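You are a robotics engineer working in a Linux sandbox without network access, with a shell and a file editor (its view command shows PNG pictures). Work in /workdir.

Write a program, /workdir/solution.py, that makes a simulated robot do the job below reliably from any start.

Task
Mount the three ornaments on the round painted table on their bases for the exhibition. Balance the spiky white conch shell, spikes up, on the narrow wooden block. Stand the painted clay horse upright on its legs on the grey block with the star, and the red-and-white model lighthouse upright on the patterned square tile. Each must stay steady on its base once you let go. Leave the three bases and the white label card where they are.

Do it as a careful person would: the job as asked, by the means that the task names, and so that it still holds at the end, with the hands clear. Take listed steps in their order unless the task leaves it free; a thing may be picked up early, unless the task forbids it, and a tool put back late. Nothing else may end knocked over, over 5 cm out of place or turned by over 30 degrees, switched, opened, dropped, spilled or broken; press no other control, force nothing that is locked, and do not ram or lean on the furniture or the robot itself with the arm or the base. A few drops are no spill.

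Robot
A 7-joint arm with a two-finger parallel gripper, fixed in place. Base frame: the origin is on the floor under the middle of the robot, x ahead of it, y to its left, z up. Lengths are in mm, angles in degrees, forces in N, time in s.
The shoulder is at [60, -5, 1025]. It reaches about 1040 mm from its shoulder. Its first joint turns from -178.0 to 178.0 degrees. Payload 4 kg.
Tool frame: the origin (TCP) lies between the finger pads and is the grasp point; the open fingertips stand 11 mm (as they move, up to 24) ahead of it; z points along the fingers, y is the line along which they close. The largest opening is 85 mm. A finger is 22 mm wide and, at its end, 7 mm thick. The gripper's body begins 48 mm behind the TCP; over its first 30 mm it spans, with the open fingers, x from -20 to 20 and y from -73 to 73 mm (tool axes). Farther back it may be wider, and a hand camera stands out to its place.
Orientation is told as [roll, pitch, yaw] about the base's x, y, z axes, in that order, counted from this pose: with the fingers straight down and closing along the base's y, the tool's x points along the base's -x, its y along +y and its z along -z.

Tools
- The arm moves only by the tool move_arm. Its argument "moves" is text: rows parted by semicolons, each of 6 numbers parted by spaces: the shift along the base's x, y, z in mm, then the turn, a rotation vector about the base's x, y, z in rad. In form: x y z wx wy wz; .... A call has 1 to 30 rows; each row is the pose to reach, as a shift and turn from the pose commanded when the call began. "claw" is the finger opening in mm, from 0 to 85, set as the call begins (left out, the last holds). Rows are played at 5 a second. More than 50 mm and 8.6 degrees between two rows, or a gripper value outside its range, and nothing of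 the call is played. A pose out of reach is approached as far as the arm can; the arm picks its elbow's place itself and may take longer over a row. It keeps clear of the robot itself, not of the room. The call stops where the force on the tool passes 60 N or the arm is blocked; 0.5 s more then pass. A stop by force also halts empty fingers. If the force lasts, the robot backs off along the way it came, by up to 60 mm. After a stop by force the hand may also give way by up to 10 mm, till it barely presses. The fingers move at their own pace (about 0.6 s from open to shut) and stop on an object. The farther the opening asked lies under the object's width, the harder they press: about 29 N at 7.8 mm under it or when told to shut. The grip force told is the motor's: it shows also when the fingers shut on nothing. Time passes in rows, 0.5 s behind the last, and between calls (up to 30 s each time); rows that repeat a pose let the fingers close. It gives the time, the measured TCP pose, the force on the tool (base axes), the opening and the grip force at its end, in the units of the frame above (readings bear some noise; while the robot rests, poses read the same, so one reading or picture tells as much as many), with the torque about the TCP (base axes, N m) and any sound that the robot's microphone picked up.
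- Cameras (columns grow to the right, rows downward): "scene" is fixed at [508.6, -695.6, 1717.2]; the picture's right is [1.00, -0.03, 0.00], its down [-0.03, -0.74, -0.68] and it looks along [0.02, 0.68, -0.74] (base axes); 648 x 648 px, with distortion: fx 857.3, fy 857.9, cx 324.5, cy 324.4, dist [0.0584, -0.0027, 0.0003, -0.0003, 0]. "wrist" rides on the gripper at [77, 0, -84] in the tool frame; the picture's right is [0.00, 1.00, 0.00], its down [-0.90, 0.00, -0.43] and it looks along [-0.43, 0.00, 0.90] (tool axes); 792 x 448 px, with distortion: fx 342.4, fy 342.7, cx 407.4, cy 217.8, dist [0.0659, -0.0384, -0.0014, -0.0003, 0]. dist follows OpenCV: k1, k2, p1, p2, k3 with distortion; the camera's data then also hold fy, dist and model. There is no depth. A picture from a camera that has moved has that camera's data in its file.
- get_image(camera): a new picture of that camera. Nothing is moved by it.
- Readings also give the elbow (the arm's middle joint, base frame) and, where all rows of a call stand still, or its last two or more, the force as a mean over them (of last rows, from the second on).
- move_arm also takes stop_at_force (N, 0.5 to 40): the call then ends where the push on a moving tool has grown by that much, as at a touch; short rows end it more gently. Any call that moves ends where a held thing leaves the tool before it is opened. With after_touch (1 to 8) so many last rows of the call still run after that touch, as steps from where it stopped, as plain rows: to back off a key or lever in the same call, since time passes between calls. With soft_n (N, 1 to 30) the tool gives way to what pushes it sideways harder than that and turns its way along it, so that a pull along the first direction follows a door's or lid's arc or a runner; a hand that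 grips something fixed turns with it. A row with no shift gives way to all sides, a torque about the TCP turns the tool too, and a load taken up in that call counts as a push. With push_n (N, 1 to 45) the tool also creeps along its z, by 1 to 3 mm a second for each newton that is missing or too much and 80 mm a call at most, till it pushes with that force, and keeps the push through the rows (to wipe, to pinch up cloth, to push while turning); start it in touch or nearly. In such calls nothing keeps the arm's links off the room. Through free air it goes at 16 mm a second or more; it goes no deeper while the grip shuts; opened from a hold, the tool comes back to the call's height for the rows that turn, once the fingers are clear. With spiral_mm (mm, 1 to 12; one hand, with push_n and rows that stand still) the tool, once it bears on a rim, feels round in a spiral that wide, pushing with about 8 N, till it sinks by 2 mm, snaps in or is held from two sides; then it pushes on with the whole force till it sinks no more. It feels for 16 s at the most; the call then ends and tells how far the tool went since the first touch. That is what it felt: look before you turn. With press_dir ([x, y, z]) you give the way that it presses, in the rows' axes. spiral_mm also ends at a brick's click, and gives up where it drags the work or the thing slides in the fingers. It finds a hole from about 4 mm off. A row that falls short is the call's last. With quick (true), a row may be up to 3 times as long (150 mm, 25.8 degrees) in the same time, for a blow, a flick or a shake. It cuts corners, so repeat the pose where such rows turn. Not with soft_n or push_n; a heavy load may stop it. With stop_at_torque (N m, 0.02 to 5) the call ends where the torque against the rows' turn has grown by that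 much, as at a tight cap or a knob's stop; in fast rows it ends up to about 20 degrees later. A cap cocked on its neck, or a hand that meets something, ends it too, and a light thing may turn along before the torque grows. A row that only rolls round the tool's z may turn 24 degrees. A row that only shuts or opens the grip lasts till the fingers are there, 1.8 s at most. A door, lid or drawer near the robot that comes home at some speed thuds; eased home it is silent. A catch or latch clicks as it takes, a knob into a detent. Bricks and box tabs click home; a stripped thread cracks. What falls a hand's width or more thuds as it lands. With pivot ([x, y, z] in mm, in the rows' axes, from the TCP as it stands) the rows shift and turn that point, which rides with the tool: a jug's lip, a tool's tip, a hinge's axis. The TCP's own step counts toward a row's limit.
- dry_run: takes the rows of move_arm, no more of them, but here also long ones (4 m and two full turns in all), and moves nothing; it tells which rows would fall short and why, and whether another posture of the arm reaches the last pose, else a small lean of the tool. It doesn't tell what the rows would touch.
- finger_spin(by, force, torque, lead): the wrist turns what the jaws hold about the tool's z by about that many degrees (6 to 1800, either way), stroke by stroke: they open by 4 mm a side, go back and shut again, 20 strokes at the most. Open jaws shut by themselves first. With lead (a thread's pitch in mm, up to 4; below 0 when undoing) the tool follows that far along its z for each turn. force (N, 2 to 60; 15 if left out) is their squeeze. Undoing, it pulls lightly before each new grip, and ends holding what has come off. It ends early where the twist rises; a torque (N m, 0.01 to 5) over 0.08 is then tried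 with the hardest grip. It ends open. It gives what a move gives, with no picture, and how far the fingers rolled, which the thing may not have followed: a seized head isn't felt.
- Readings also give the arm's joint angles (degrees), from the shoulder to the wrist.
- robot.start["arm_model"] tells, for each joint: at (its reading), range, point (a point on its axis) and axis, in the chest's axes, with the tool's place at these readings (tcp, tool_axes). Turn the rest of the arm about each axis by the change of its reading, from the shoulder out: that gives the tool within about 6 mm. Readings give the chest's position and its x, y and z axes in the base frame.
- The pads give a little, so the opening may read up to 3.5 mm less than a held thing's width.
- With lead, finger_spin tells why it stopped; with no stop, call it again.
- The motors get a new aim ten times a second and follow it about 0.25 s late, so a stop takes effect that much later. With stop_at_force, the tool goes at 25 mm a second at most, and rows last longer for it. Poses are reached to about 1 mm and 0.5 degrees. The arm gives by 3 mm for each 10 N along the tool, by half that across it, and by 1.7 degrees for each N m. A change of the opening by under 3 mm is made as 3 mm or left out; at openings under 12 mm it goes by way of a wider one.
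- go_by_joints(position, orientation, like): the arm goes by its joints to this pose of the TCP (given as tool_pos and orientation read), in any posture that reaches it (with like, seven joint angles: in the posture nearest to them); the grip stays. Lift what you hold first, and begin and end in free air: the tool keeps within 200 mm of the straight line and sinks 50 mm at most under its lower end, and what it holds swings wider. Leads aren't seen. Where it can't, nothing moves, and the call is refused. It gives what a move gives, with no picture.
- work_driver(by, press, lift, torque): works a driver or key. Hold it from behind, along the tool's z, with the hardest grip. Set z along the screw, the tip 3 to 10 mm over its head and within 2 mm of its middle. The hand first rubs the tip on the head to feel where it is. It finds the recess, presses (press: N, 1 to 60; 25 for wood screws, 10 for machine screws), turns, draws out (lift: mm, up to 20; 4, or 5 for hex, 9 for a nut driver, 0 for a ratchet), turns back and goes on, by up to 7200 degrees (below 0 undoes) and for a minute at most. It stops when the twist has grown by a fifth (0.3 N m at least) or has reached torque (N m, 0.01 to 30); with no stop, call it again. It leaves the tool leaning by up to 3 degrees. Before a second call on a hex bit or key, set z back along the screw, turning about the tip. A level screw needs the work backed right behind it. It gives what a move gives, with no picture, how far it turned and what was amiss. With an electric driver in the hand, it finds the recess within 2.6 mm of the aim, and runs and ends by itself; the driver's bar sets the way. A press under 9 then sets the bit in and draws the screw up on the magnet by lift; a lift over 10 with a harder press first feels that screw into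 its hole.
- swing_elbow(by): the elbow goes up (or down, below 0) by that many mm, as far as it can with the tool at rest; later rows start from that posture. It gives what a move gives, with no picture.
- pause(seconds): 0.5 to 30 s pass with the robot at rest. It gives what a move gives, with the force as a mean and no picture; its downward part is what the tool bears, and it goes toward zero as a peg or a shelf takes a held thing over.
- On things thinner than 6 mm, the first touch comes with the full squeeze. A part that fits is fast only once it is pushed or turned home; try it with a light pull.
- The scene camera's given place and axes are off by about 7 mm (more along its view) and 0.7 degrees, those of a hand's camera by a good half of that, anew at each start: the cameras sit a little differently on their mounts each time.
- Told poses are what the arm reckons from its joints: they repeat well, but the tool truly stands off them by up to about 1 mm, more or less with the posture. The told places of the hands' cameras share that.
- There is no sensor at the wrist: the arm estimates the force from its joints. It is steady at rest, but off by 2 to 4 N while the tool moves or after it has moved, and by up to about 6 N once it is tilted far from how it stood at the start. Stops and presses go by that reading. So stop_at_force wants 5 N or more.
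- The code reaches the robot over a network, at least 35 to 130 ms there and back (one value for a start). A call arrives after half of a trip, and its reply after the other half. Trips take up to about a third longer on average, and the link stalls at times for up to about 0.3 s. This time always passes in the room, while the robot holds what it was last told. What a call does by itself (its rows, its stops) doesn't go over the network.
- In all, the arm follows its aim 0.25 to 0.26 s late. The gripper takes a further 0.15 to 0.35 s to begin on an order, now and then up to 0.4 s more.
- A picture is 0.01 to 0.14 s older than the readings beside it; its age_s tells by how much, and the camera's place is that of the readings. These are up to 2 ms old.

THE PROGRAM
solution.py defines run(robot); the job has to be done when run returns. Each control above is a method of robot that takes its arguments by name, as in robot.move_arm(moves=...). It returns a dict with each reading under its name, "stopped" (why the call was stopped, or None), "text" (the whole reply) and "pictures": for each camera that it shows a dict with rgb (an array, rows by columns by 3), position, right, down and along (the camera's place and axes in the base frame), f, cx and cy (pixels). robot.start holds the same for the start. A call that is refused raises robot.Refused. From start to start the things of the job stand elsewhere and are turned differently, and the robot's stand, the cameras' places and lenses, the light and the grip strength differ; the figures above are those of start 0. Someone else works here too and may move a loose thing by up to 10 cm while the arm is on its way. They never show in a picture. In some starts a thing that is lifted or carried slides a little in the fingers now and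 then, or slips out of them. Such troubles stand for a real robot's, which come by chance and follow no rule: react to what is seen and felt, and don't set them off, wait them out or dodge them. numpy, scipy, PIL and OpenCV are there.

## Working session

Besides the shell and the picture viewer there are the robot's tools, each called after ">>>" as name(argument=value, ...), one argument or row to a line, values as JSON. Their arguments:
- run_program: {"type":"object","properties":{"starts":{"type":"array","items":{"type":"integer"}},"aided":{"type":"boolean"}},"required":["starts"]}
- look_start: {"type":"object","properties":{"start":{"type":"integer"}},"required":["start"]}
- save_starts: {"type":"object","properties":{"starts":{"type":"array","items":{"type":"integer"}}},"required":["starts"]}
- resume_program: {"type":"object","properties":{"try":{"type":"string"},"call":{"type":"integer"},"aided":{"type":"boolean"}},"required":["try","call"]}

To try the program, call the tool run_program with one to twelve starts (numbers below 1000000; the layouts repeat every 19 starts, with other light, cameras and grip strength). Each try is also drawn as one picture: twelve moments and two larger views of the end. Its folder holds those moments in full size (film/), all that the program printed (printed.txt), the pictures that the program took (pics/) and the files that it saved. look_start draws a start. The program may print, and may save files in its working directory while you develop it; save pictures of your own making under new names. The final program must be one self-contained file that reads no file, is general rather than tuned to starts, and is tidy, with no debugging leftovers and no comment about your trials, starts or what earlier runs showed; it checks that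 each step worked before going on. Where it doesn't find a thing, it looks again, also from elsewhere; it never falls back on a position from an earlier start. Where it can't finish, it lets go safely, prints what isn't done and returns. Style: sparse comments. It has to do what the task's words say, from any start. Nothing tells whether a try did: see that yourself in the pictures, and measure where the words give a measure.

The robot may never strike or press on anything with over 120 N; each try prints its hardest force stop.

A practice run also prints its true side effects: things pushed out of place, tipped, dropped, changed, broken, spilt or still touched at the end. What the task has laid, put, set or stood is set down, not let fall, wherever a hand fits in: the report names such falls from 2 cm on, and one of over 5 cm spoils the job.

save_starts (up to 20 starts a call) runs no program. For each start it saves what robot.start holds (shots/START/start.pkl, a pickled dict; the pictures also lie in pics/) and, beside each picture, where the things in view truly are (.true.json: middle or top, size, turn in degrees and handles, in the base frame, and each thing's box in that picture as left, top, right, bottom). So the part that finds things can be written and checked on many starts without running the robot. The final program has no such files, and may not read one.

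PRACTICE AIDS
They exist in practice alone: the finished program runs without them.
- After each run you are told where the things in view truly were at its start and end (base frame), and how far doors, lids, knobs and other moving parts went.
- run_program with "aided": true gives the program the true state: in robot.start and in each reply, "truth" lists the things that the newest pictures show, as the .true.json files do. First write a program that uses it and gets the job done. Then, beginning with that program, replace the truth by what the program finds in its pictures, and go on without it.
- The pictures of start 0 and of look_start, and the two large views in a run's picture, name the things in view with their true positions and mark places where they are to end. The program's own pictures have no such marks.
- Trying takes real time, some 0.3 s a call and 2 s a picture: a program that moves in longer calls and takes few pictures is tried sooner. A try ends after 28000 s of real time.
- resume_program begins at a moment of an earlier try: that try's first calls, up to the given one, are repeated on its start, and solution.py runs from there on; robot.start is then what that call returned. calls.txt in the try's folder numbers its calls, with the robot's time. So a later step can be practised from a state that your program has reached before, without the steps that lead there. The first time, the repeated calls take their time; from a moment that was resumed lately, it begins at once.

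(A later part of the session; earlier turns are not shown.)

View /workdir/v/s0.png

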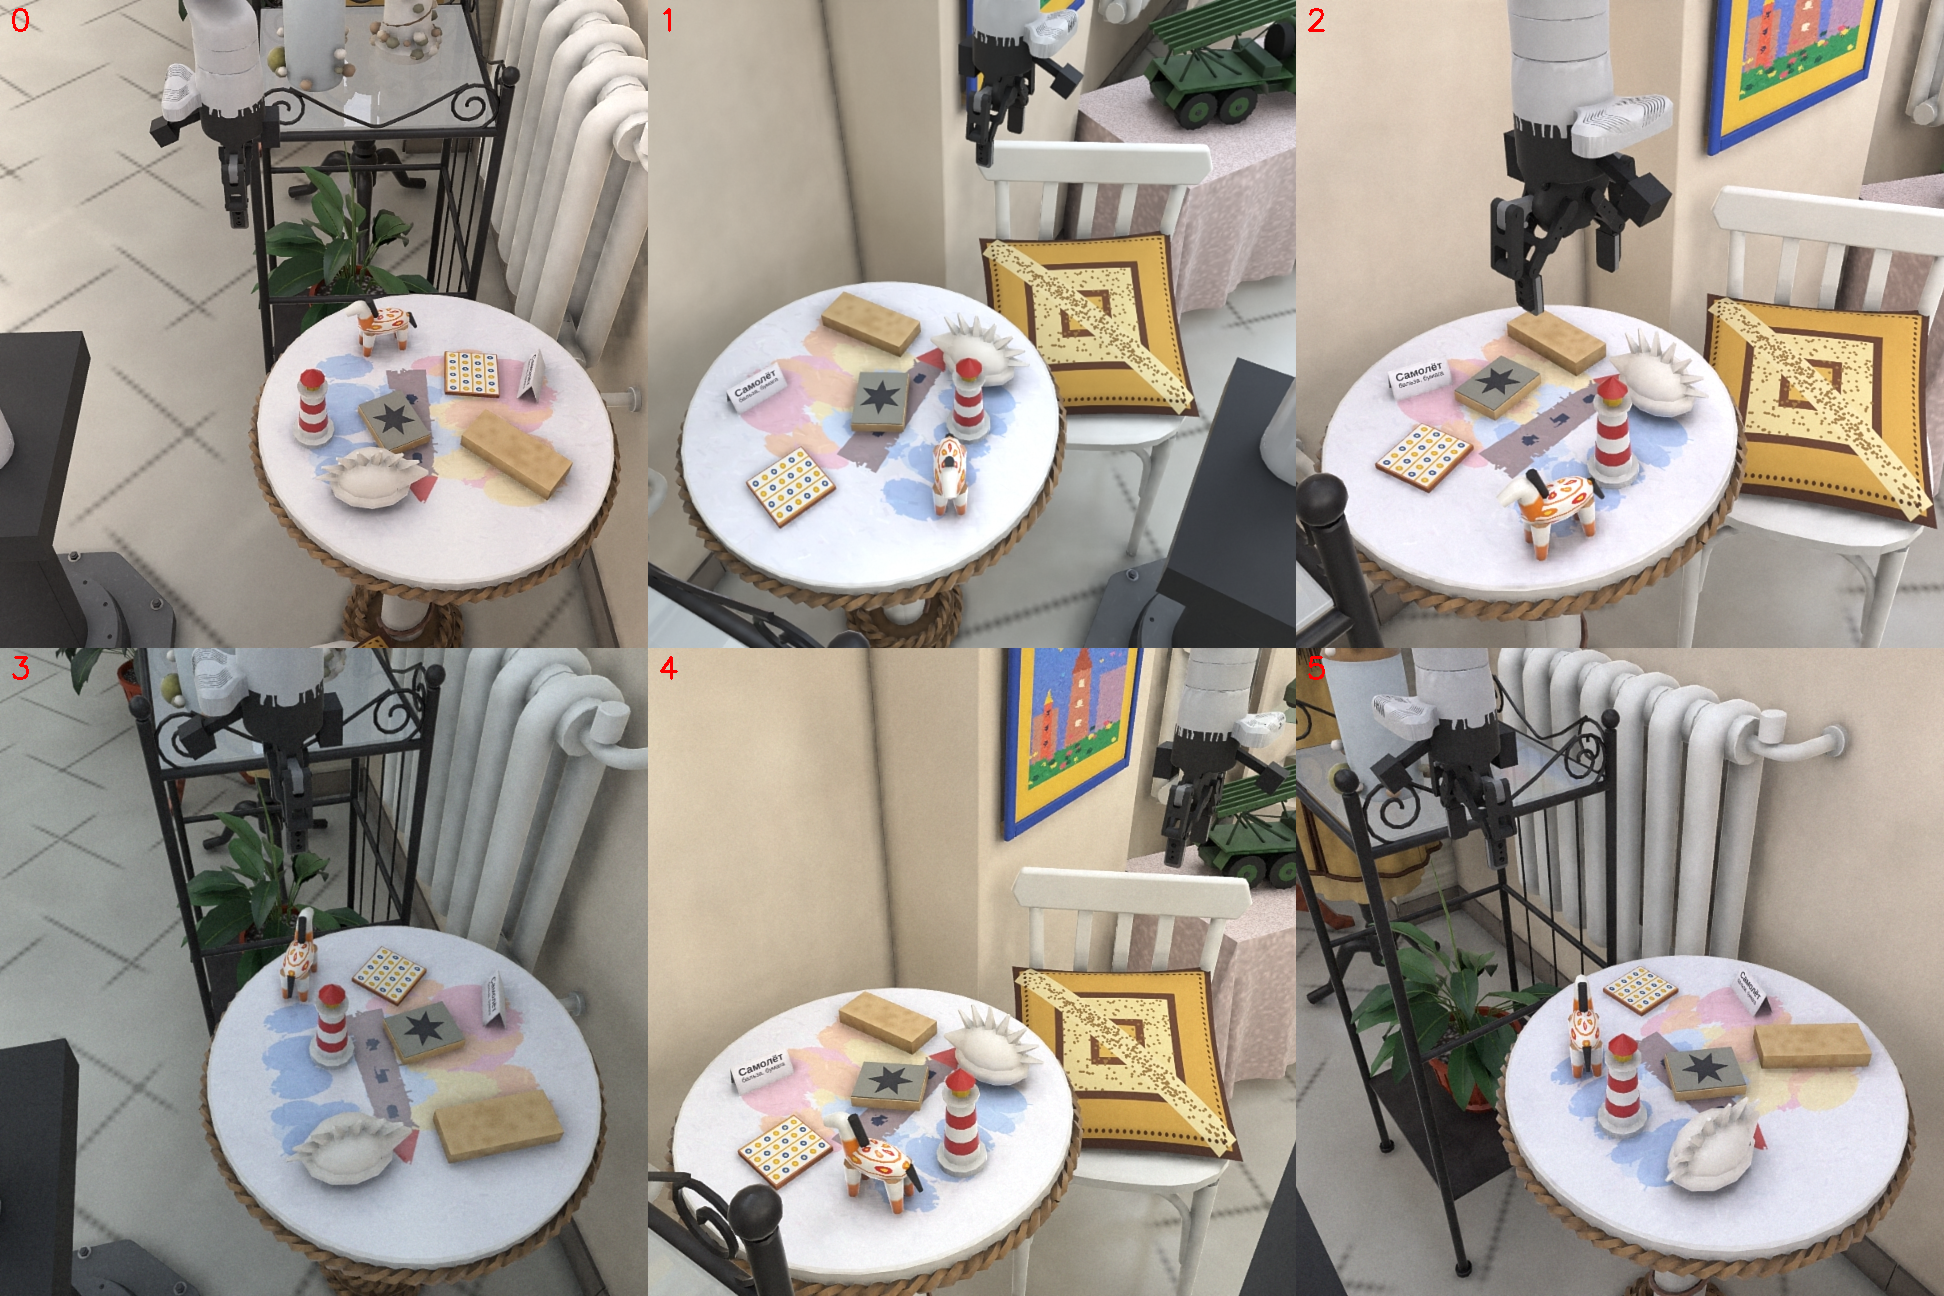

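View /workdir/v/w0.png

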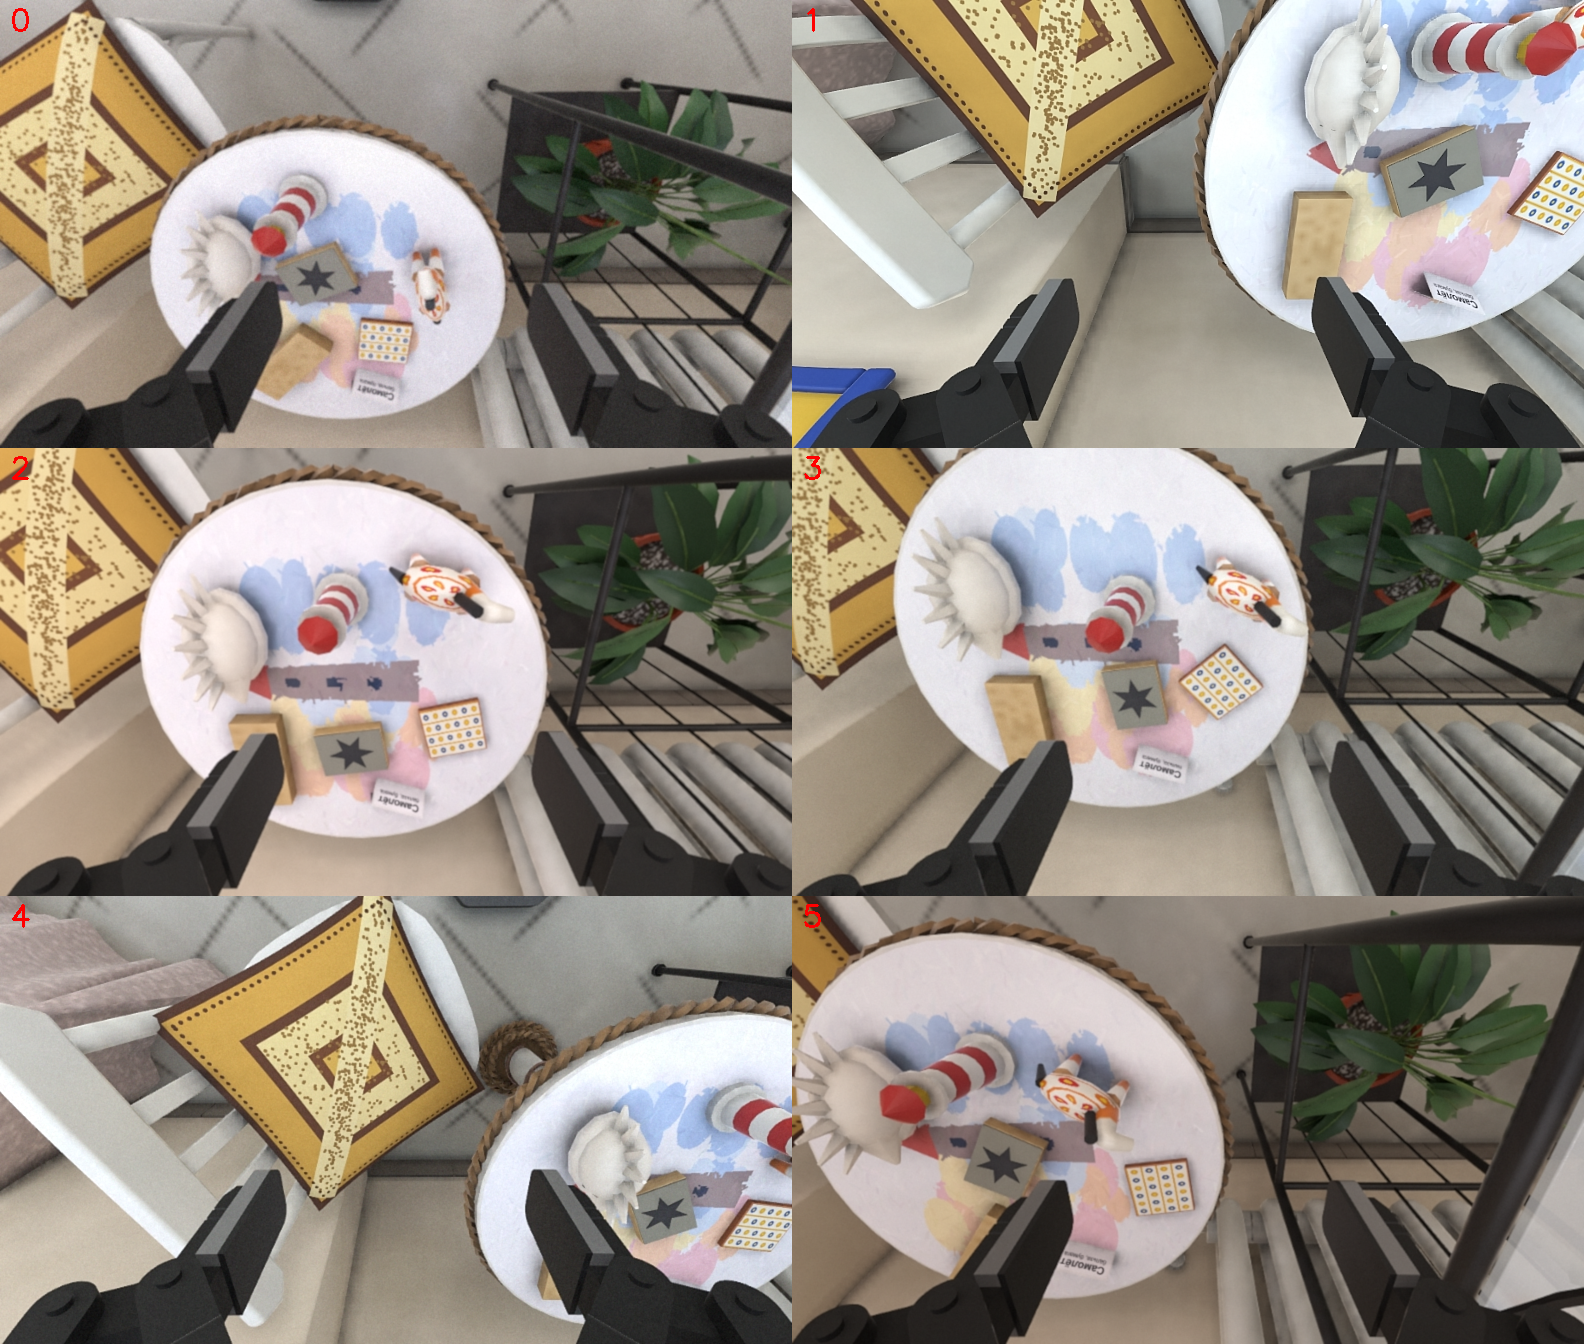

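View /workdir/v/s1.png

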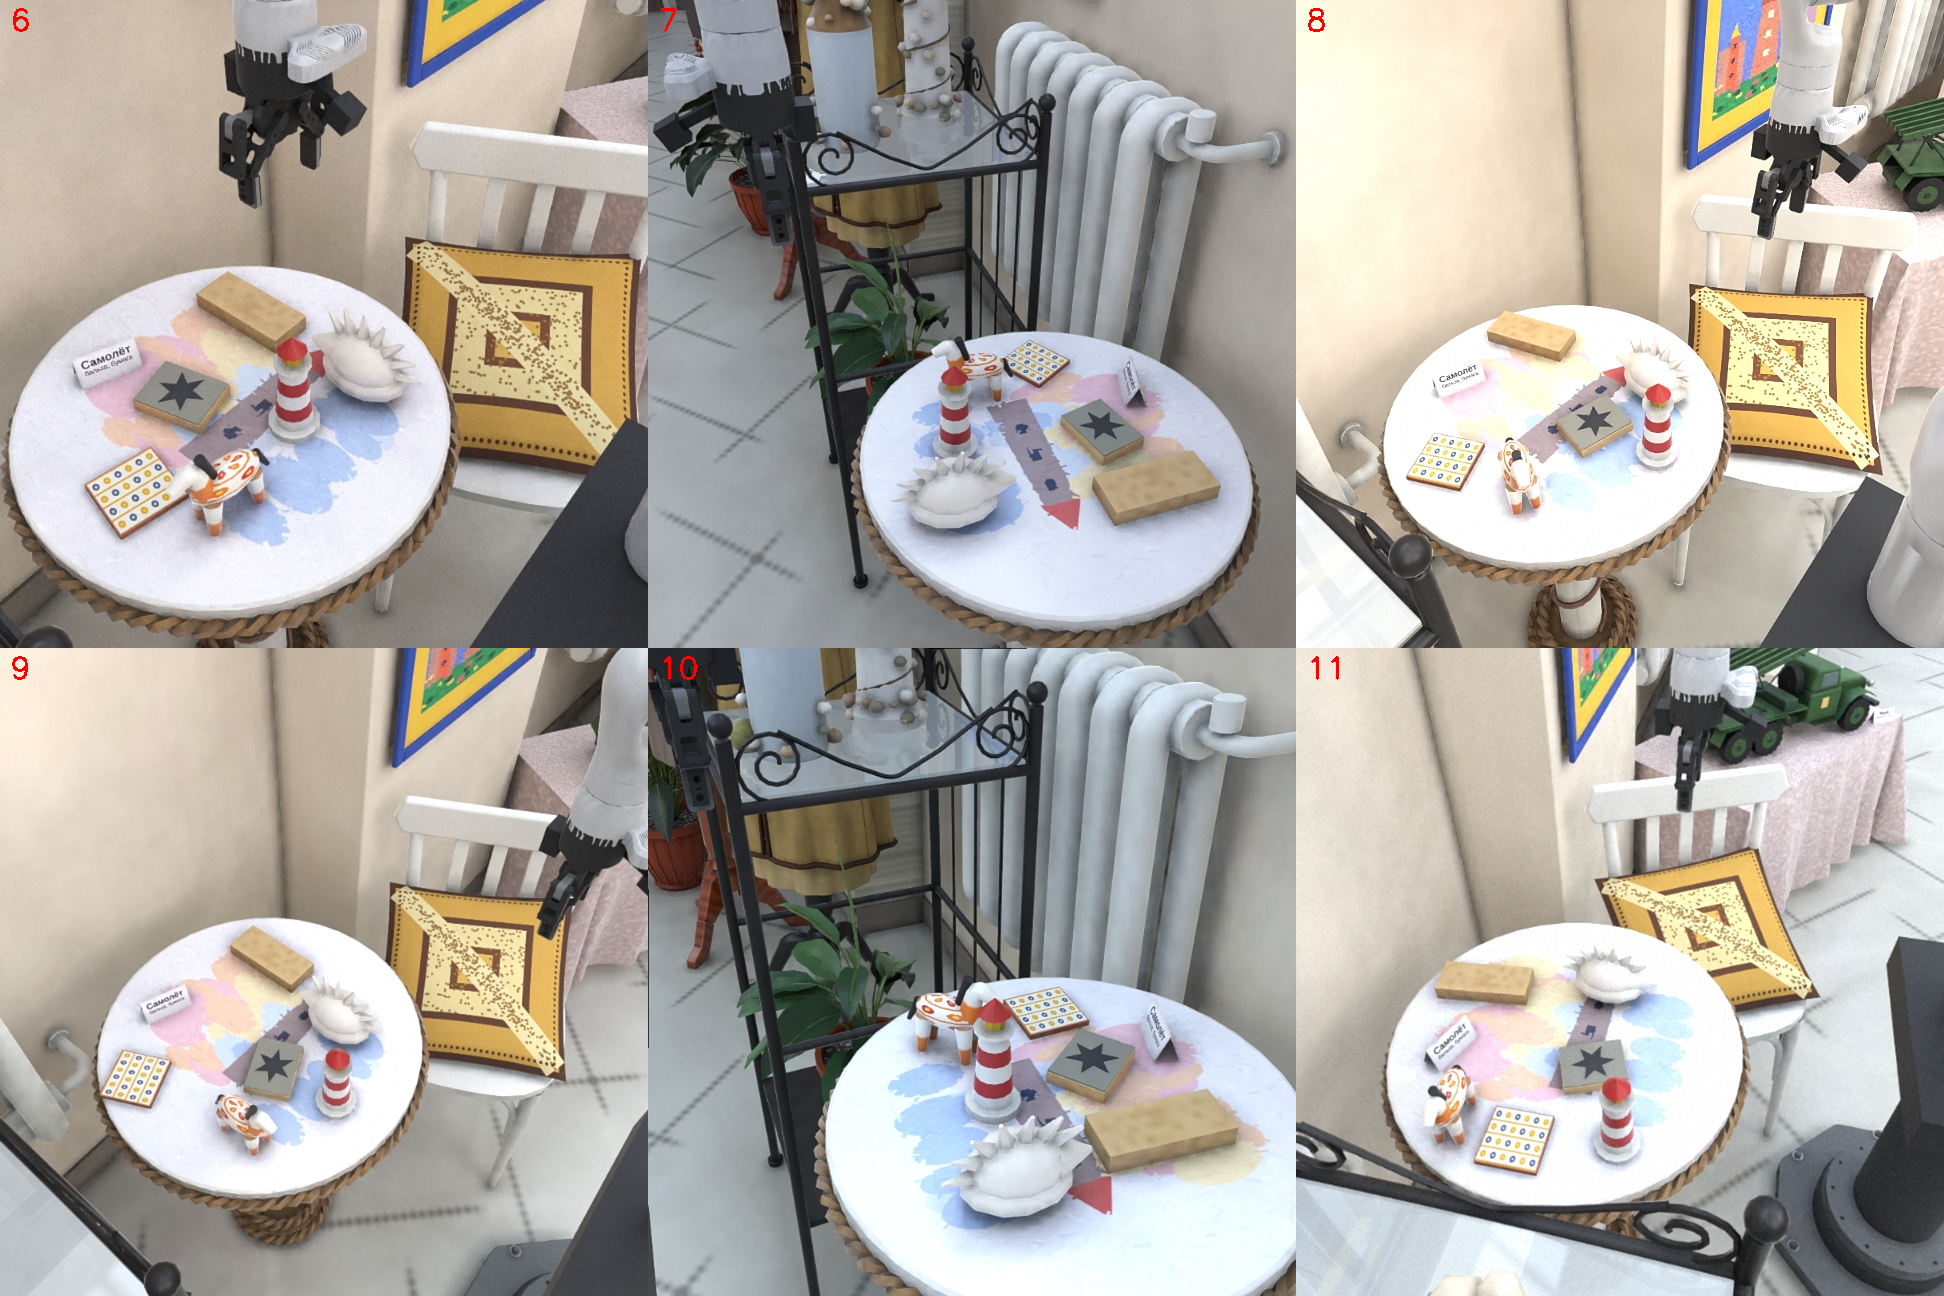

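View /workdir/v/s2.png

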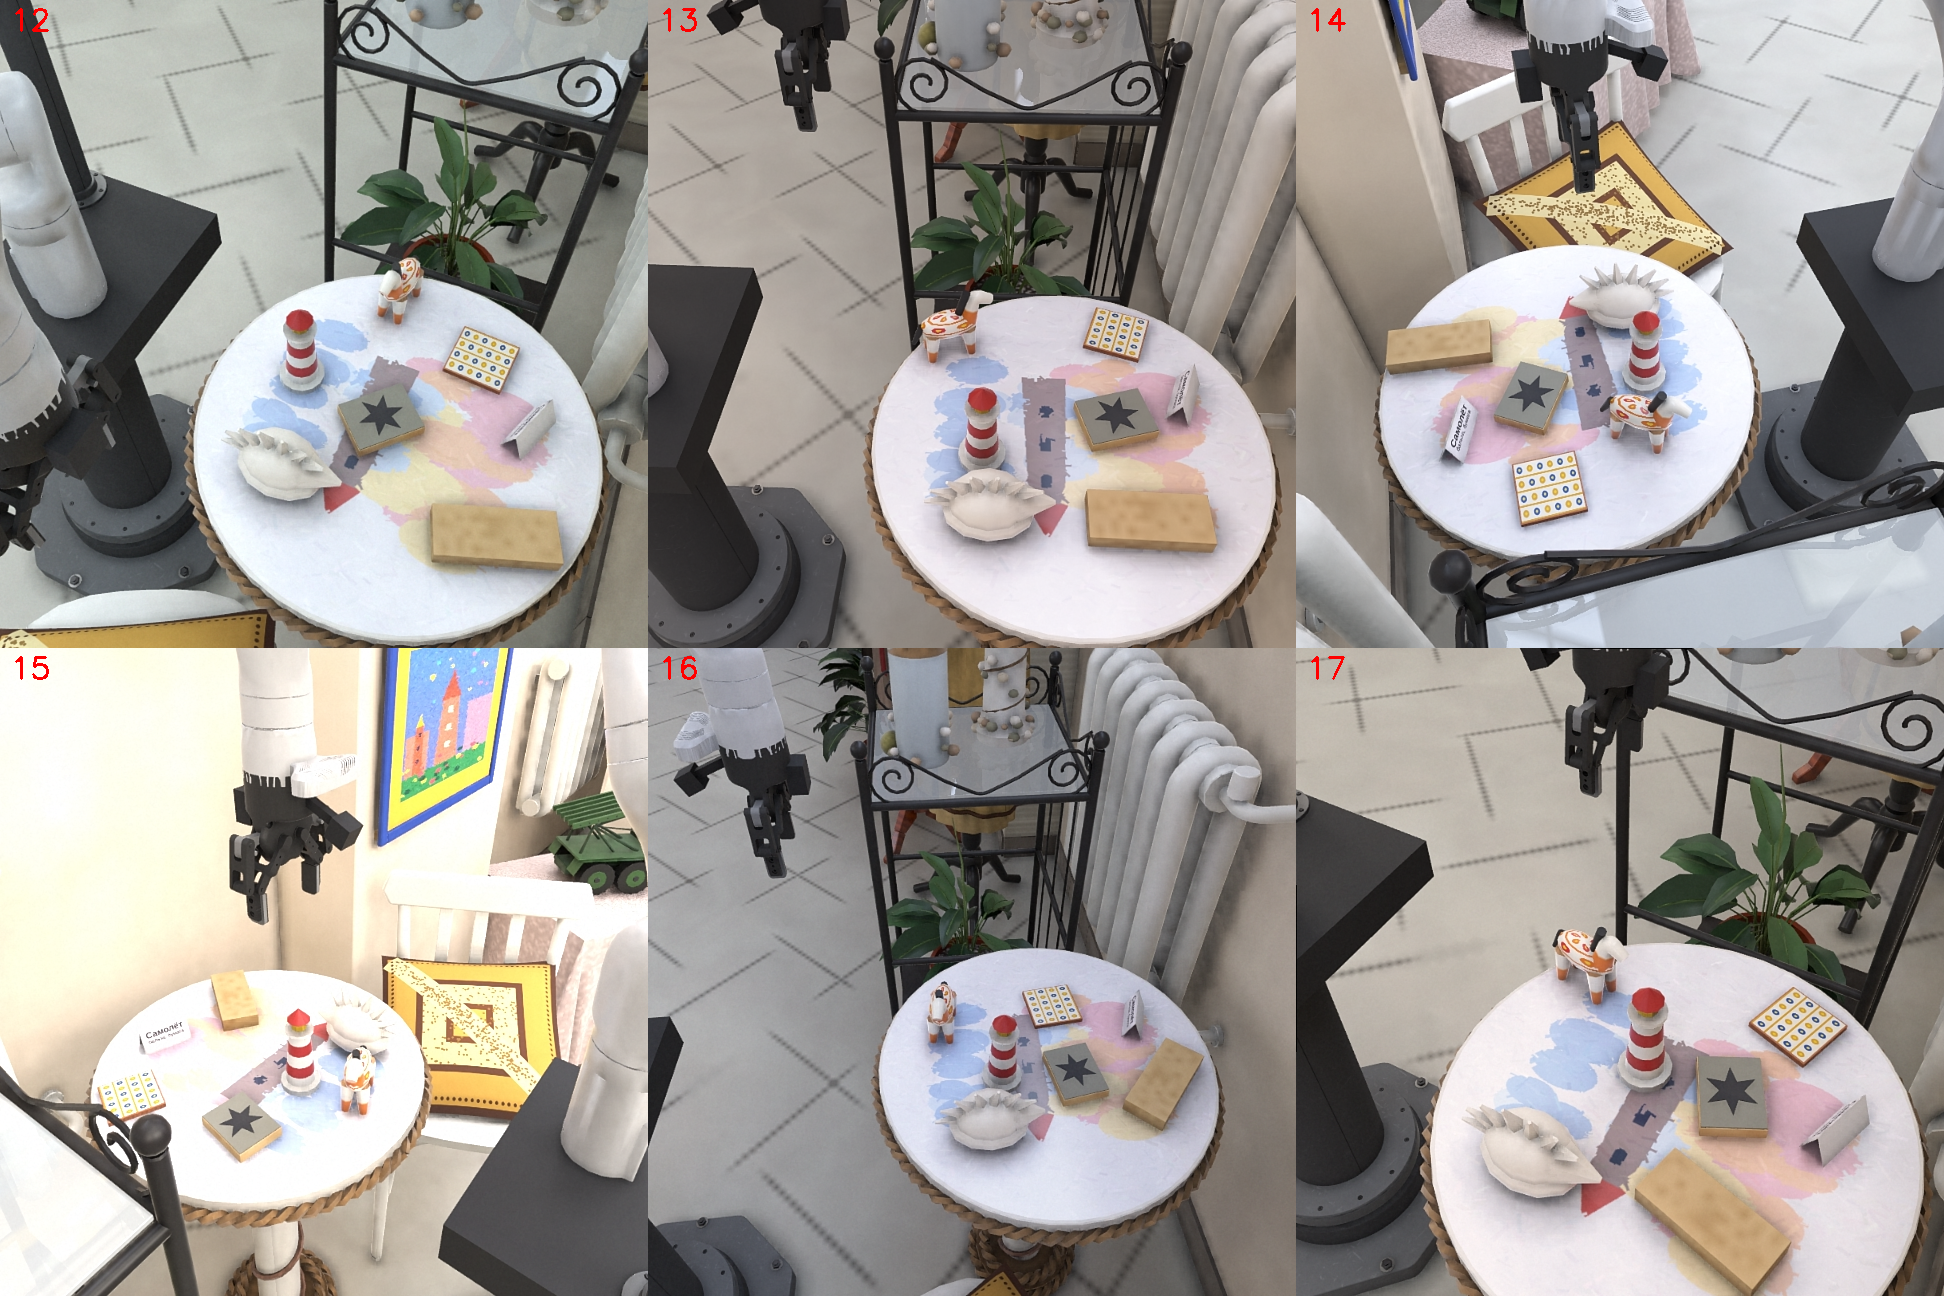

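```bash
cd /workdir; cat > solution.py <<'EOF'
import numpy as np, pickle, time
from scipy.spatial.transform import Rotation as Rot
R0=np.diag([-1.,1,-1])
def rot(rpy): return Rot.from_euler('xyz',rpy,degrees=True).as_matrix()@R0
class Arm:
    def __init__(s,robot):
        s.r=robot; s.last=robot.start; s.p=np.array(s.last['tool_pos'],float); s.R=rot(s.last['orientation'])
    def go(s,p,R,step=45,**kw):
        d=np.array(p,float)-s.p; w=Rot.from_matrix(R@s.R.T).as_rotvec()
        n=int(max(1,np.ceil(np.linalg.norm(d)/step),np.ceil(np.degrees(np.linalg.norm(w))/8)))
        rows=[np.r_[d,w]*k/n for k in range(1,n+1)]+[np.r_[d,w]]
        s.last=s.r.move_arm(moves=';'.join(' '.join('%.4f'%v for v in r) for r in rows),**kw)
        s.p=np.array(p,float); s.R=R
        print(s.last['text'],list(s.last['pictures']) if 'pictures' in s.last else None,np.round(p,1))
        return s.last
def run(robot):
    a=Arm(robot)
    print(robot.start['truth'])
    shots=[]
    def shot(tag):
        r=robot.get_image(camera='wrist'); shots.append((tag,r))
    for p,y in [((600,60,1050),0),((600,60,1050),45),((600,60,1050),90),((640,60,1050),135)]:
        a.go(p,rot([0,0,y])); shot('ov')
    print(shots[-1][1].keys(), shots[-1][1]['text'])
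    print(robot.dry_run(moves='0 0 0 0 0 1.0; 0 0 0 0 0 2.0;0 0 0 0 0 3.0')['text'])
    a.go((600,60,1050),rot([0,0,0]))
    print(robot.dry_run(moves='0 0 0 0 0 -0.5;0 0 0 0 0 -1.0;0 0 0 0 0 -1.5; 0 0 0 0 0 -2.0;0 0 0 0 0 -3.0')['text'])
    for tag,c in [('conch',(585,-60)),('horse',(610,199)),('lh',(511,40))]:
        for y in (-45,0,45,90,135):
            f=np.array([np.cos(np.radians(y)),np.sin(np.radians(y))])
            a.go(np.r_[np.array(c)-f*20,885],rot([0,0,y])); shot(tag)
    pickle.dump(shots,open('shots.pkl','wb'))
EOF
```

```text
(no output)
```

>>> run_program(
  starts=[0],
  aided=true,
)

```text
start 0: the program ran to its end; ended at 49 s after 41 calls; force stops 0; side effects: none; picture: runs/002_start0/film.png
truly, at the start (base frame, mm): clay horse middle [610.0, 199.0, 760.0], turned -168.0 degrees; lino block middle [626.0, 46.0, 713.0], turned -157.0 degrees; small model lighthouse middle [511.0, 40.0, 772.0], turned 135.0 degrees; painted tile middle [752.0, 136.0, 709.0], turned -97.0 degrees; conch shell middle [585.0, -60.0, 757.0], turned 180.0 degrees; wooden plaque middle [789.0, -13.0, 717.0], turned 48.0 degrees; decorated bottle middle [530.0, 570.0, 1087.0], turned -140.0 degrees
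truly, at the end (base frame, mm): clay horse middle [610.0, 199.0, 760.0], turned -168.0 degrees; lino block middle [626.0, 46.0, 713.0], turned -157.0 degrees; small model lighthouse middle [511.0, 40.0, 772.0], turned 135.0 degrees; painted tile middle [752.0, 136.0, 709.0], turned -97.0 degrees; conch shell middle [585.0, -60.0, 757.0], turned 180.0 degrees; wooden plaque middle [789.0, -13.0, 717.0], turned 48.0 degrees; exhibit label middle [840.0, 120.0, 724.0], turned -110.0 degrees; painted round table middle [685.0, 60.0, 352.0], turned 180.0 degrees
truly, parts that move: near radiator valve turns from 0 (shut) to 180 (open) degrees: 0 at the start, 0 to 0 on the way, 0 at the end
[-0.21, -0.19, 0.1]
width: 85.1
grasp_force: 0.0
joint angles: [-12.1, 75.2, -95.4, 75.8, 77.0, 98.5, 157.4]
elbow: [454.2, -96.9, 1139.2]
joints allow a turn about the tool's z of: [360.0, -20.0]
chest position: [0.0, 0.0, 1024.7]
chest axes: [[1.0, 0.0, 0.0], [0.0, 1.0, 0.0], [0.0, 0.0, 1.0]] [] [624.1 184.9 885. ]
t: 40.9
tool_pos: [454.8, 54.8, 883.9]
orientation: [0.0, -0.1, -137.2]
contact_force: [-0.5, 1.2, 0.8]
ft_torque: [-0.07, 0.03, -0.07]
width: 85.1
grasp_force: 0.0
joint angles: [-37.6, 52.1, -80.1, 107.9, 55.1, 71.6, -18.2]
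elbow: [314.1, -209.1, 1287.9]
joints allow a turn about the tool's z of: [280.0, -210.0]
chest position: [0.0, 0.0, 1024.7]
chest axes: [[1.0, 0.0, 0.0], [0.0, 1.0, 0.0], [0.0, 0.0, 1.0]] [] [496.9  54.1 885. ]
t: 43.0
tool_pos: [448.7, 41.4, 884.0]
orientation: [0.0, -0.1, -92.1]
contact_force: [-0.1, 0.6, 0.9]
ft_torque: [0.05, 0.09, -0.03]
width: 85.1
grasp_force: 0.0
joint angles: [-40.7, 59.2, -89.0, 109.3, 60.9, 79.5, 22.3]
elbow: [323.9, -242.0, 1246.1]
joints allow a turn about the tool's z of: [320.0, -160.0]
chest position: [0.0, 0.0, 1024.7]
chest axes: [[1.0, 0.0, 0.0], [0.0, 1.0, 0.0], [0.0, 0.0, 1.0]] [] [491.  40. 885.]
t: 45.0
tool_pos: [454.5, 27.1, 883.8]
orientation: [-0.1, -0.2, -47.6]
contact_force: [-0.8, 1.4, 0.0]
ft_torque: [-0.17, -0.14, -0.1]
width: 85.1
grasp_force: 0.0
joint angles: [-41.6, 66.6, -96.2, 108.7, 66.1, 88.3, 64.5]
elbow: [338.8, -264.0, 1198.1]
joints allow a turn about the tool's z of: [360.0, -120.0]
chest position: [0.0, 0.0, 1024.7]
chest axes: [[1.0, 0.0, 0.0], [0.0, 1.0, 0.0], [0.0, 0.0, 1.0]] [] [496.9  25.9 885. ]
t: 47.1
tool_pos: [469.0, 21.4, 884.0]
orientation: [-0.4, -0.2, -2.3]
contact_force: [-0.7, 1.8, 0.2]
ft_torque: [-0.23, -0.09, -0.06]
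width: 85.1
grasp_force: 0.0
joint angles: [-40.2, 72.6, -101.4, 106.1, 70.4, 96.0, 109.0]
elbow: [356.8, -268.0, 1156.0]
joints allow a turn about the tool's z of: [360.0, -70.0]
chest position: [0.0, 0.0, 1024.7]
chest axes: [[1.0, 0.0, 0.0], [0.0, 1.0, 0.0], [0.0, 0.0, 1.0]] [] [511.  20. 885.]
t: 49.3
tool_pos: [483.3, 27.1, 883.9]
orientation: [-0.1, -0.4, 42.8]
contact_force: [-1.3, -0.3, -0.5]
ft_torque: [0.07, -0.23, -0.01]
width: 85.1
grasp_force: 0.1
joint angles: [-38.5, 75.2, -103.3, 103.6, 72.6, 98.7, 154.5]
elbow: [369.1, -262.1, 1138.0]
joints allow a turn about the tool's z of: [360.0, -20.0]
chest position: [0.0, 0.0, 1024.7]
chest axes: [[1.0, 0.0, 0.0], [0.0, 1.0, 0.0], [0.0, 0.0, 1.0]] [] [525.1  25.9 885. ]
```

```bash
cd /workdir; ls runs/002_start0 runs/002_start0/pics | head -30; grep -v "chest\|grasp_f\|width\|torque\|contact" runs/002_start0/printed.txt | cut -c1-600| head -90; cat runs/002_start0/calls.txt | cut -c1-150 | head
```

```text
runs/002_start0:
calls.txt
film
film.png
pics
printed.txt
shots.pkl
solution.py

runs/002_start0/pics:
000_scene.json
000_scene.png
000_wrist.json
000_wrist.png
002_wrist.json
002_wrist.png
004_wrist.json
004_wrist.png
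007_wrist.json
007_wrist.png
009_wrist.json
009_wrist.png
015_wrist.json
015_wrist.png
017_wrist.json
017_wrist.png
020_wrist.json
020_wrist.png
022_wrist.json
022_wrist.png
[{'name': 'clay horse', 'centre': [610.0, 199.0, 760.0], 'size': [98.0, 38.0, 110.0], 'yaw': -168.0, 'tilt': 0, 'foot_top_z': [705.0, 815.0]}, {'name': 'lino block', 'centre': [626.0, 46.0, 713.0], 'size': [70.0, 90.0, 16.0], 'yaw': -157.0, 'tilt': 0, 'foot_top_z': [705.0, 721.0]}, {'name': 'small model lighthouse', 'centre': [511.0, 40.0, 772.0], 'size': [58.0, 58.0, 135.0], 'yaw': 135.0, 'tilt': 0, 'foot_top_z': [705.0, 840.0]}, {'name': 'painted tile', 'centre': [752.0, 136.0, 709.0], 'size': [80.0, 80.0, 8.0], 'yaw': -97.0, 'tilt': 0, 'foot_top_z': [705.0, 713.0]}, {'name': 'conch shell', 
t: 1.8
tool_pos: [600.5, 59.8, 1049.5]
orientation: [0.1, 0.1, -0.1]
joint angles: [-9.0, 36.6, -32.2, 59.2, 18.5, 88.7, 161.7]
elbow: [304.0, -45.1, 1364.0]
joints allow a turn about the tool's z of: [360.0, -20.0]
t: 4.2
tool_pos: [599.3, 59.6, 1049.7]
orientation: [-0.1, -0.1, 42.1]
joint angles: [-20.0, 65.1, -108.6, 59.3, 76.2, 117.6, 175.3]
elbow: [411.0, -142.8, 1208.0]
out of reach, approached as far as the arm can: row 6 (row 6: joint 6, 7 at its end (1 is at the shoulder); short by 1.0 mm and 3.0 degrees)
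joints allow a turn about the tool's z of: [360.0, 0.0]
t: 5.4
tool_pos: [598.2, 60.6, 1049.0]
orientation: [-0.2, 0.0, 42.6]
joint angles: [-20.0, 65.1, -108.5, 59.6, 76.0, 117.5, 175.5]
elbow: [411.0, -142.8, 1208.0]
out of reach, approached as far as the arm can: row 1 (row 1: joint 6, 7 at its end (1 is at the shoulder); short by 1.0 mm and 7.0 degrees)
joints allow a turn about the tool's z of: [360.0, 0.0]
t: 6.2
tool_pos: [598.8, 61.6, 1048.3]
orientation: [-0.2, 0.0, 42.6]
joint angles: [-19.9, 65.1, -108.4, 59.5, 76.0, 117.4, 175.4]
elbow: [411.8, -141.9, 1208.0]
out of reach, approached as far as the arm can: row 1 (row 1: joint 6, 7 at its end (1 is at the shoulder); short by 7.0 mm and 7.0 degrees)
joints allow a turn about the tool's z of: [360.0, 0.0]
dict_keys(['stopped', 'text', 'taken', 'truth', 'pictures']) taken
would fall short: row 1, 2, 3 (row 1: joint 6, 7 at its end (1 is at the shoulder); short by 1.0 mm and 57.0 degrees; another posture of the arm reaches the last pose)
t: 10.6
tool_pos: [558.0, 61.0, 1048.8]
orientation: [-0.2, -0.4, -92.5]
joint angles: [-24.6, 41.9, -68.4, 68.9, 38.6, 92.7, 51.9]
elbow: [307.1, -123.9, 1342.0]
joints allow a turn about the tool's z of: [260.0, -140.0]
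every row is in reach
t: 12.7
tool_pos: [529.0, -45.1, 883.4]
orientation: [-0.1, -0.3, -137.3]
joint angles: [-37.2, 43.7, -53.9, 94.0, 38.9, 63.2, 14.9]
elbow: [284.0, -180.0, 1333.0]
joints allow a turn about the tool's z of: [280.0, -180.0]
t: 14.8
tool_pos: [523.2, -59.1, 883.6]
orientation: [-0.1, -0.3, -92.2]
joint angles: [-43.7, 49.1, -65.4, 94.9, 47.9, 68.6, 54.3]
elbow: [281.0, -223.9, 1304.9]
joints allow a turn about the tool's z of: [320.0, -140.0]
t: 16.9
tool_pos: [529.3, -72.9, 883.5]
orientation: [0.0, -0.1, -47.5]
joint angles: [-47.1, 55.8, -74.7, 93.4, 55.6, 75.4, 95.5]
elbow: [287.0, -259.2, 1267.1]
joints allow a turn about the tool's z of: [360.0, -90.0]
t: 19.0
tool_pos: [544.0, -78.8, 883.6]
orientation: [-0.1, -0.3, -2.4]
joint angles: [-47.3, 61.8, -81.6, 90.4, 61.9, 82.3, 138.5]
elbow: [302.0, -278.0, 1229.1]
joints allow a turn about the tool's z of: [360.0, -40.0]
t: 21.4
tool_pos: [557.6, -72.9, 883.3]
orientation: [0.0, -0.4, 42.5]
joint angles: [-42.9, 81.9, -107.8, 87.7, 82.3, 107.5, 175.3]
elbow: [354.9, -293.1, 1090.1]
joints allow a turn about the tool's z of: [360.0, 0.0]
t: 26.8
tool_pos: [553.9, 214.1, 884.0]
orientation: [-0.2, -0.4, -137.3]
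joint angles: [-8.7, 61.0, -73.7, 78.7, 57.8, 81.9, -20.6]
elbow: [419.0, -65.0, 1234.1]
joints allow a turn about the tool's z of: [230.0, -200.0]
t: 28.9
tool_pos: [547.8, 200.0, 883.3]
orientation: [-0.2, -0.2, -92.4]
joint angles: [-11.9, 64.6, -81.0, 81.5, 63.3, 85.9, 21.0]
elbow: [427.0, -88.0, 1211.1]
joints allow a turn about the tool's z of: [280.0, -160.0]
t: 31.0
tool_pos: [554.1, 185.6, 883.8]
orientation: [-0.1, -0.1, -47.1]
joint angles: [-13.9, 68.7, -87.4, 81.6, 68.6, 90.8, 65.6]
elbow: [436.0, -104.9, 1184.0]
joints allow a turn about the tool's z of: [330.0, -110.0]
t: 33.1
tool_pos: [568.1, 179.9, 883.4]
orientation: [-0.2, -0.2, -2.4]
joint angles: [-13.8, 72.2, -91.9, 79.1, 73.1, 95.2, 111.2]
elbow: [444.0, -106.8, 1159.0]
1 1.8 s move_arm
2 1.9 s get_image
3 4.2 s move_arm
4 4.3 s get_image
5 5.4 s move_arm
6 5.5 s get_image
7 6.2 s move_arm
8 6.3 s get_image
9 6.4 s dry_run
10 10.6 s move_arm
```

```bash
cd /workdir
cat > mont.py <<'EOF'
import sys,cv2,numpy as np
def mont(ims,cols,path,scale=1):
    ims=[cv2.resize(i,None,fx=scale,fy=scale,interpolation=cv2.INTER_AREA if scale<1 else cv2.INTER_CUBIC) for i in ims]
    h=max(i.shape[0] for i in ims); w=max(i.shape[1] for i in ims)
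    ims=[i if i.ndim==3 else np.dstack([i]*3) for i in ims]
    ims=[cv2.copyMakeBorder(i,0,h-i.shape[0],0,w-i.shape[1],0) for i in ims]
    while len(ims)%cols: ims.append(ims[0]*0)
    cv2.imwrite(path,np.vstack([np.hstack(ims[k:k+cols]) for k in range(0,len(ims),cols)])[:,:,::-1])
EOF
python3 -c "
import pickle
from mont import *
s=pickle.load(open('runs/002_start0/shots.pkl','rb'))
mont([s[i][1]['pictures']['wrist']['rgb'] for i in (4,5,7,10,12,15)],2,'v/a.png')
"
```

```text
(no output)
```

View /workdir/v/a.png

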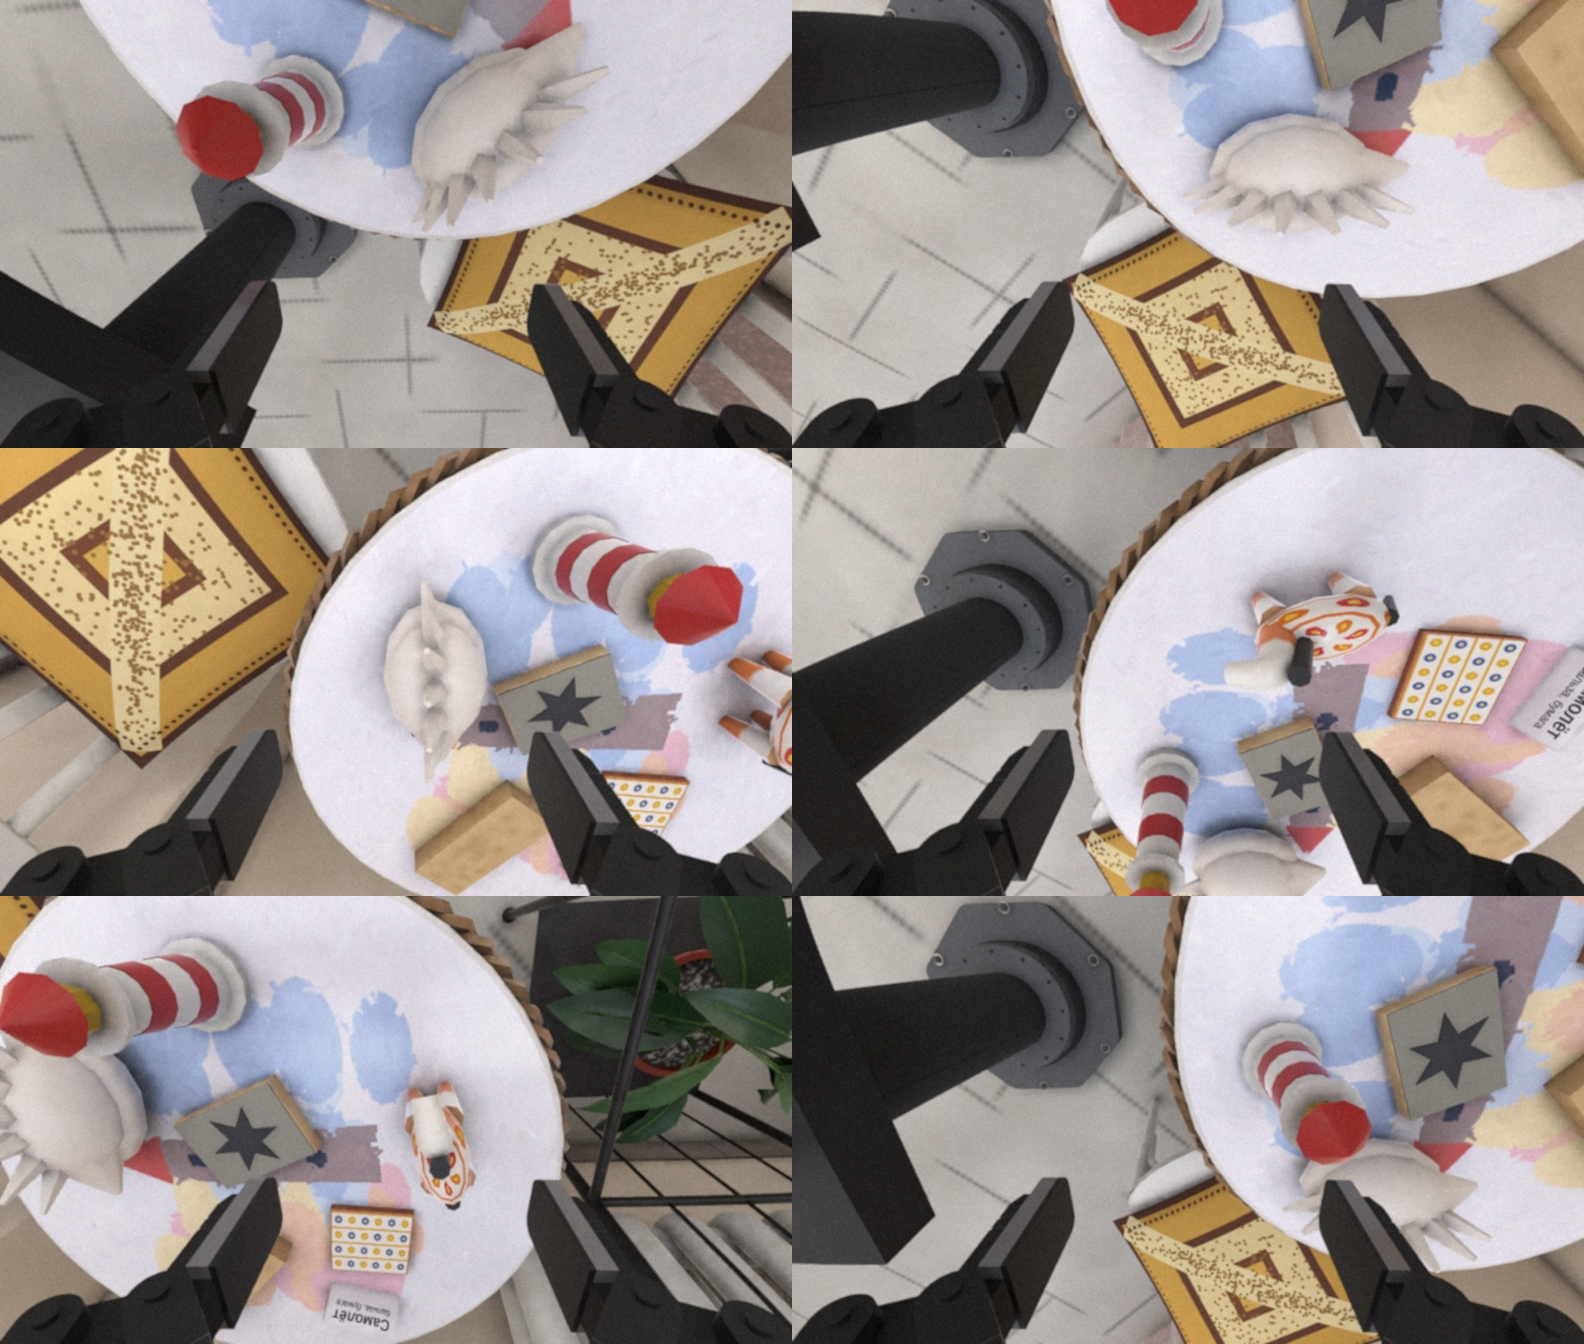

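```bash
cd /workdir; python3 -c "
import pickle
from mont import *
L=[pickle.load(open(f'shots/{i}/start.pkl','rb'))['pictures']['wrist'] for i in range(19)]
for i,p in enumerate(L): print(i,p['f'],p['fy'],p['cx'],p['cy'],p['dist'],np.percentile(p['rgb'],[50,90,99]),(p['rgb'].min(2)>=254).mean().round(3))
mont([L[i]['rgb'] for i in (15,14,6,9,18,16)],2,'v/a.png',0.85)
"
```

```text
0 342.4 342.7 407.4 217.8 [ 0.0659 -0.0384 -0.0014 -0.0003  0.    ] [145. 223. 248.] 0.0
1 342.4 342.7 407.4 217.8 [ 0.0659 -0.0384 -0.0014 -0.0003  0.    ] [168. 235. 255.] 0.002
2 342.4 342.7 407.4 217.8 [ 0.0659 -0.0384 -0.0014 -0.0003  0.    ] [149. 234. 252.] 0.0
3 342.4 342.7 407.4 217.8 [ 0.0659 -0.0384 -0.0014 -0.0003  0.    ] [142. 229. 244.] 0.0
4 342.4 342.7 407.4 217.8 [ 0.0659 -0.0384 -0.0014 -0.0003  0.    ] [154. 223. 255.] 0.002
5 342.4 342.7 407.4 217.8 [ 0.0659 -0.0384 -0.0014 -0.0003  0.    ] [115. 200. 220.] 0.0
6 342.4 342.7 407.4 217.8 [ 0.0659 -0.0384 -0.0014 -0.0003  0.    ] [151. 214. 232.] 0.0
7 342.4 342.7 407.4 217.8 [ 0.0659 -0.0384 -0.0014 -0.0003  0.    ] [135. 205. 254.] 0.0
8 342.4 342.7 407.4 217.8 [ 0.0659 -0.0384 -0.0014 -0.0003  0.    ] [168. 248. 255.] 0.042
9 342.4 342.7 407.4 217.8 [ 0.0659 -0.0384 -0.0014 -0.0003  0.    ] [135. 195. 220.] 0.0
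10 342.4 342.7 407.4 217.8 [ 0.0659 -0.0384 -0.0014 -0.0003  0.    ] [148. 237. 255.] 0.012
11 342.4 342.7 407.4 217.8 [ 0.0659 -0.0384 -0.0014 -0.0003  0.    ] [141. 206. 226.] 0.0
12 342.4 342.7 407.4 217.8 [ 0.0659 -0.0384 -0.0014 -0.0003  0.    ] [151. 231. 255.] 0.0
13 342.4 342.7 407.4 217.8 [ 0.0659 -0.0384 -0.0014 -0.0003  0.    ] [141. 221. 255.] 0.007
14 342.4 342.7 407.4 217.8 [ 0.0659 -0.0384 -0.0014 -0.0003  0.    ] [154. 228. 253.] 0.0
15 342.4 342.7 407.4 217.8 [ 0.0659 -0.0384 -0.0014 -0.0003  0.    ] [149. 240. 255.] 0.001
16 342.4 342.7 407.4 217.8 [ 0.0659 -0.0384 -0.0014 -0.0003  0.    ] [148. 237. 255.] 0.027
17 342.4 342.7 407.4 217.8 [ 0.0659 -0.0384 -0.0014 -0.0003  0.    ] [127. 224. 245.] 0.0
18 342.4 342.7 407.4 217.8 [ 0.0659 -0.0384 -0.0014 -0.0003  0.    ] [158. 244. 255.] 0.036
```

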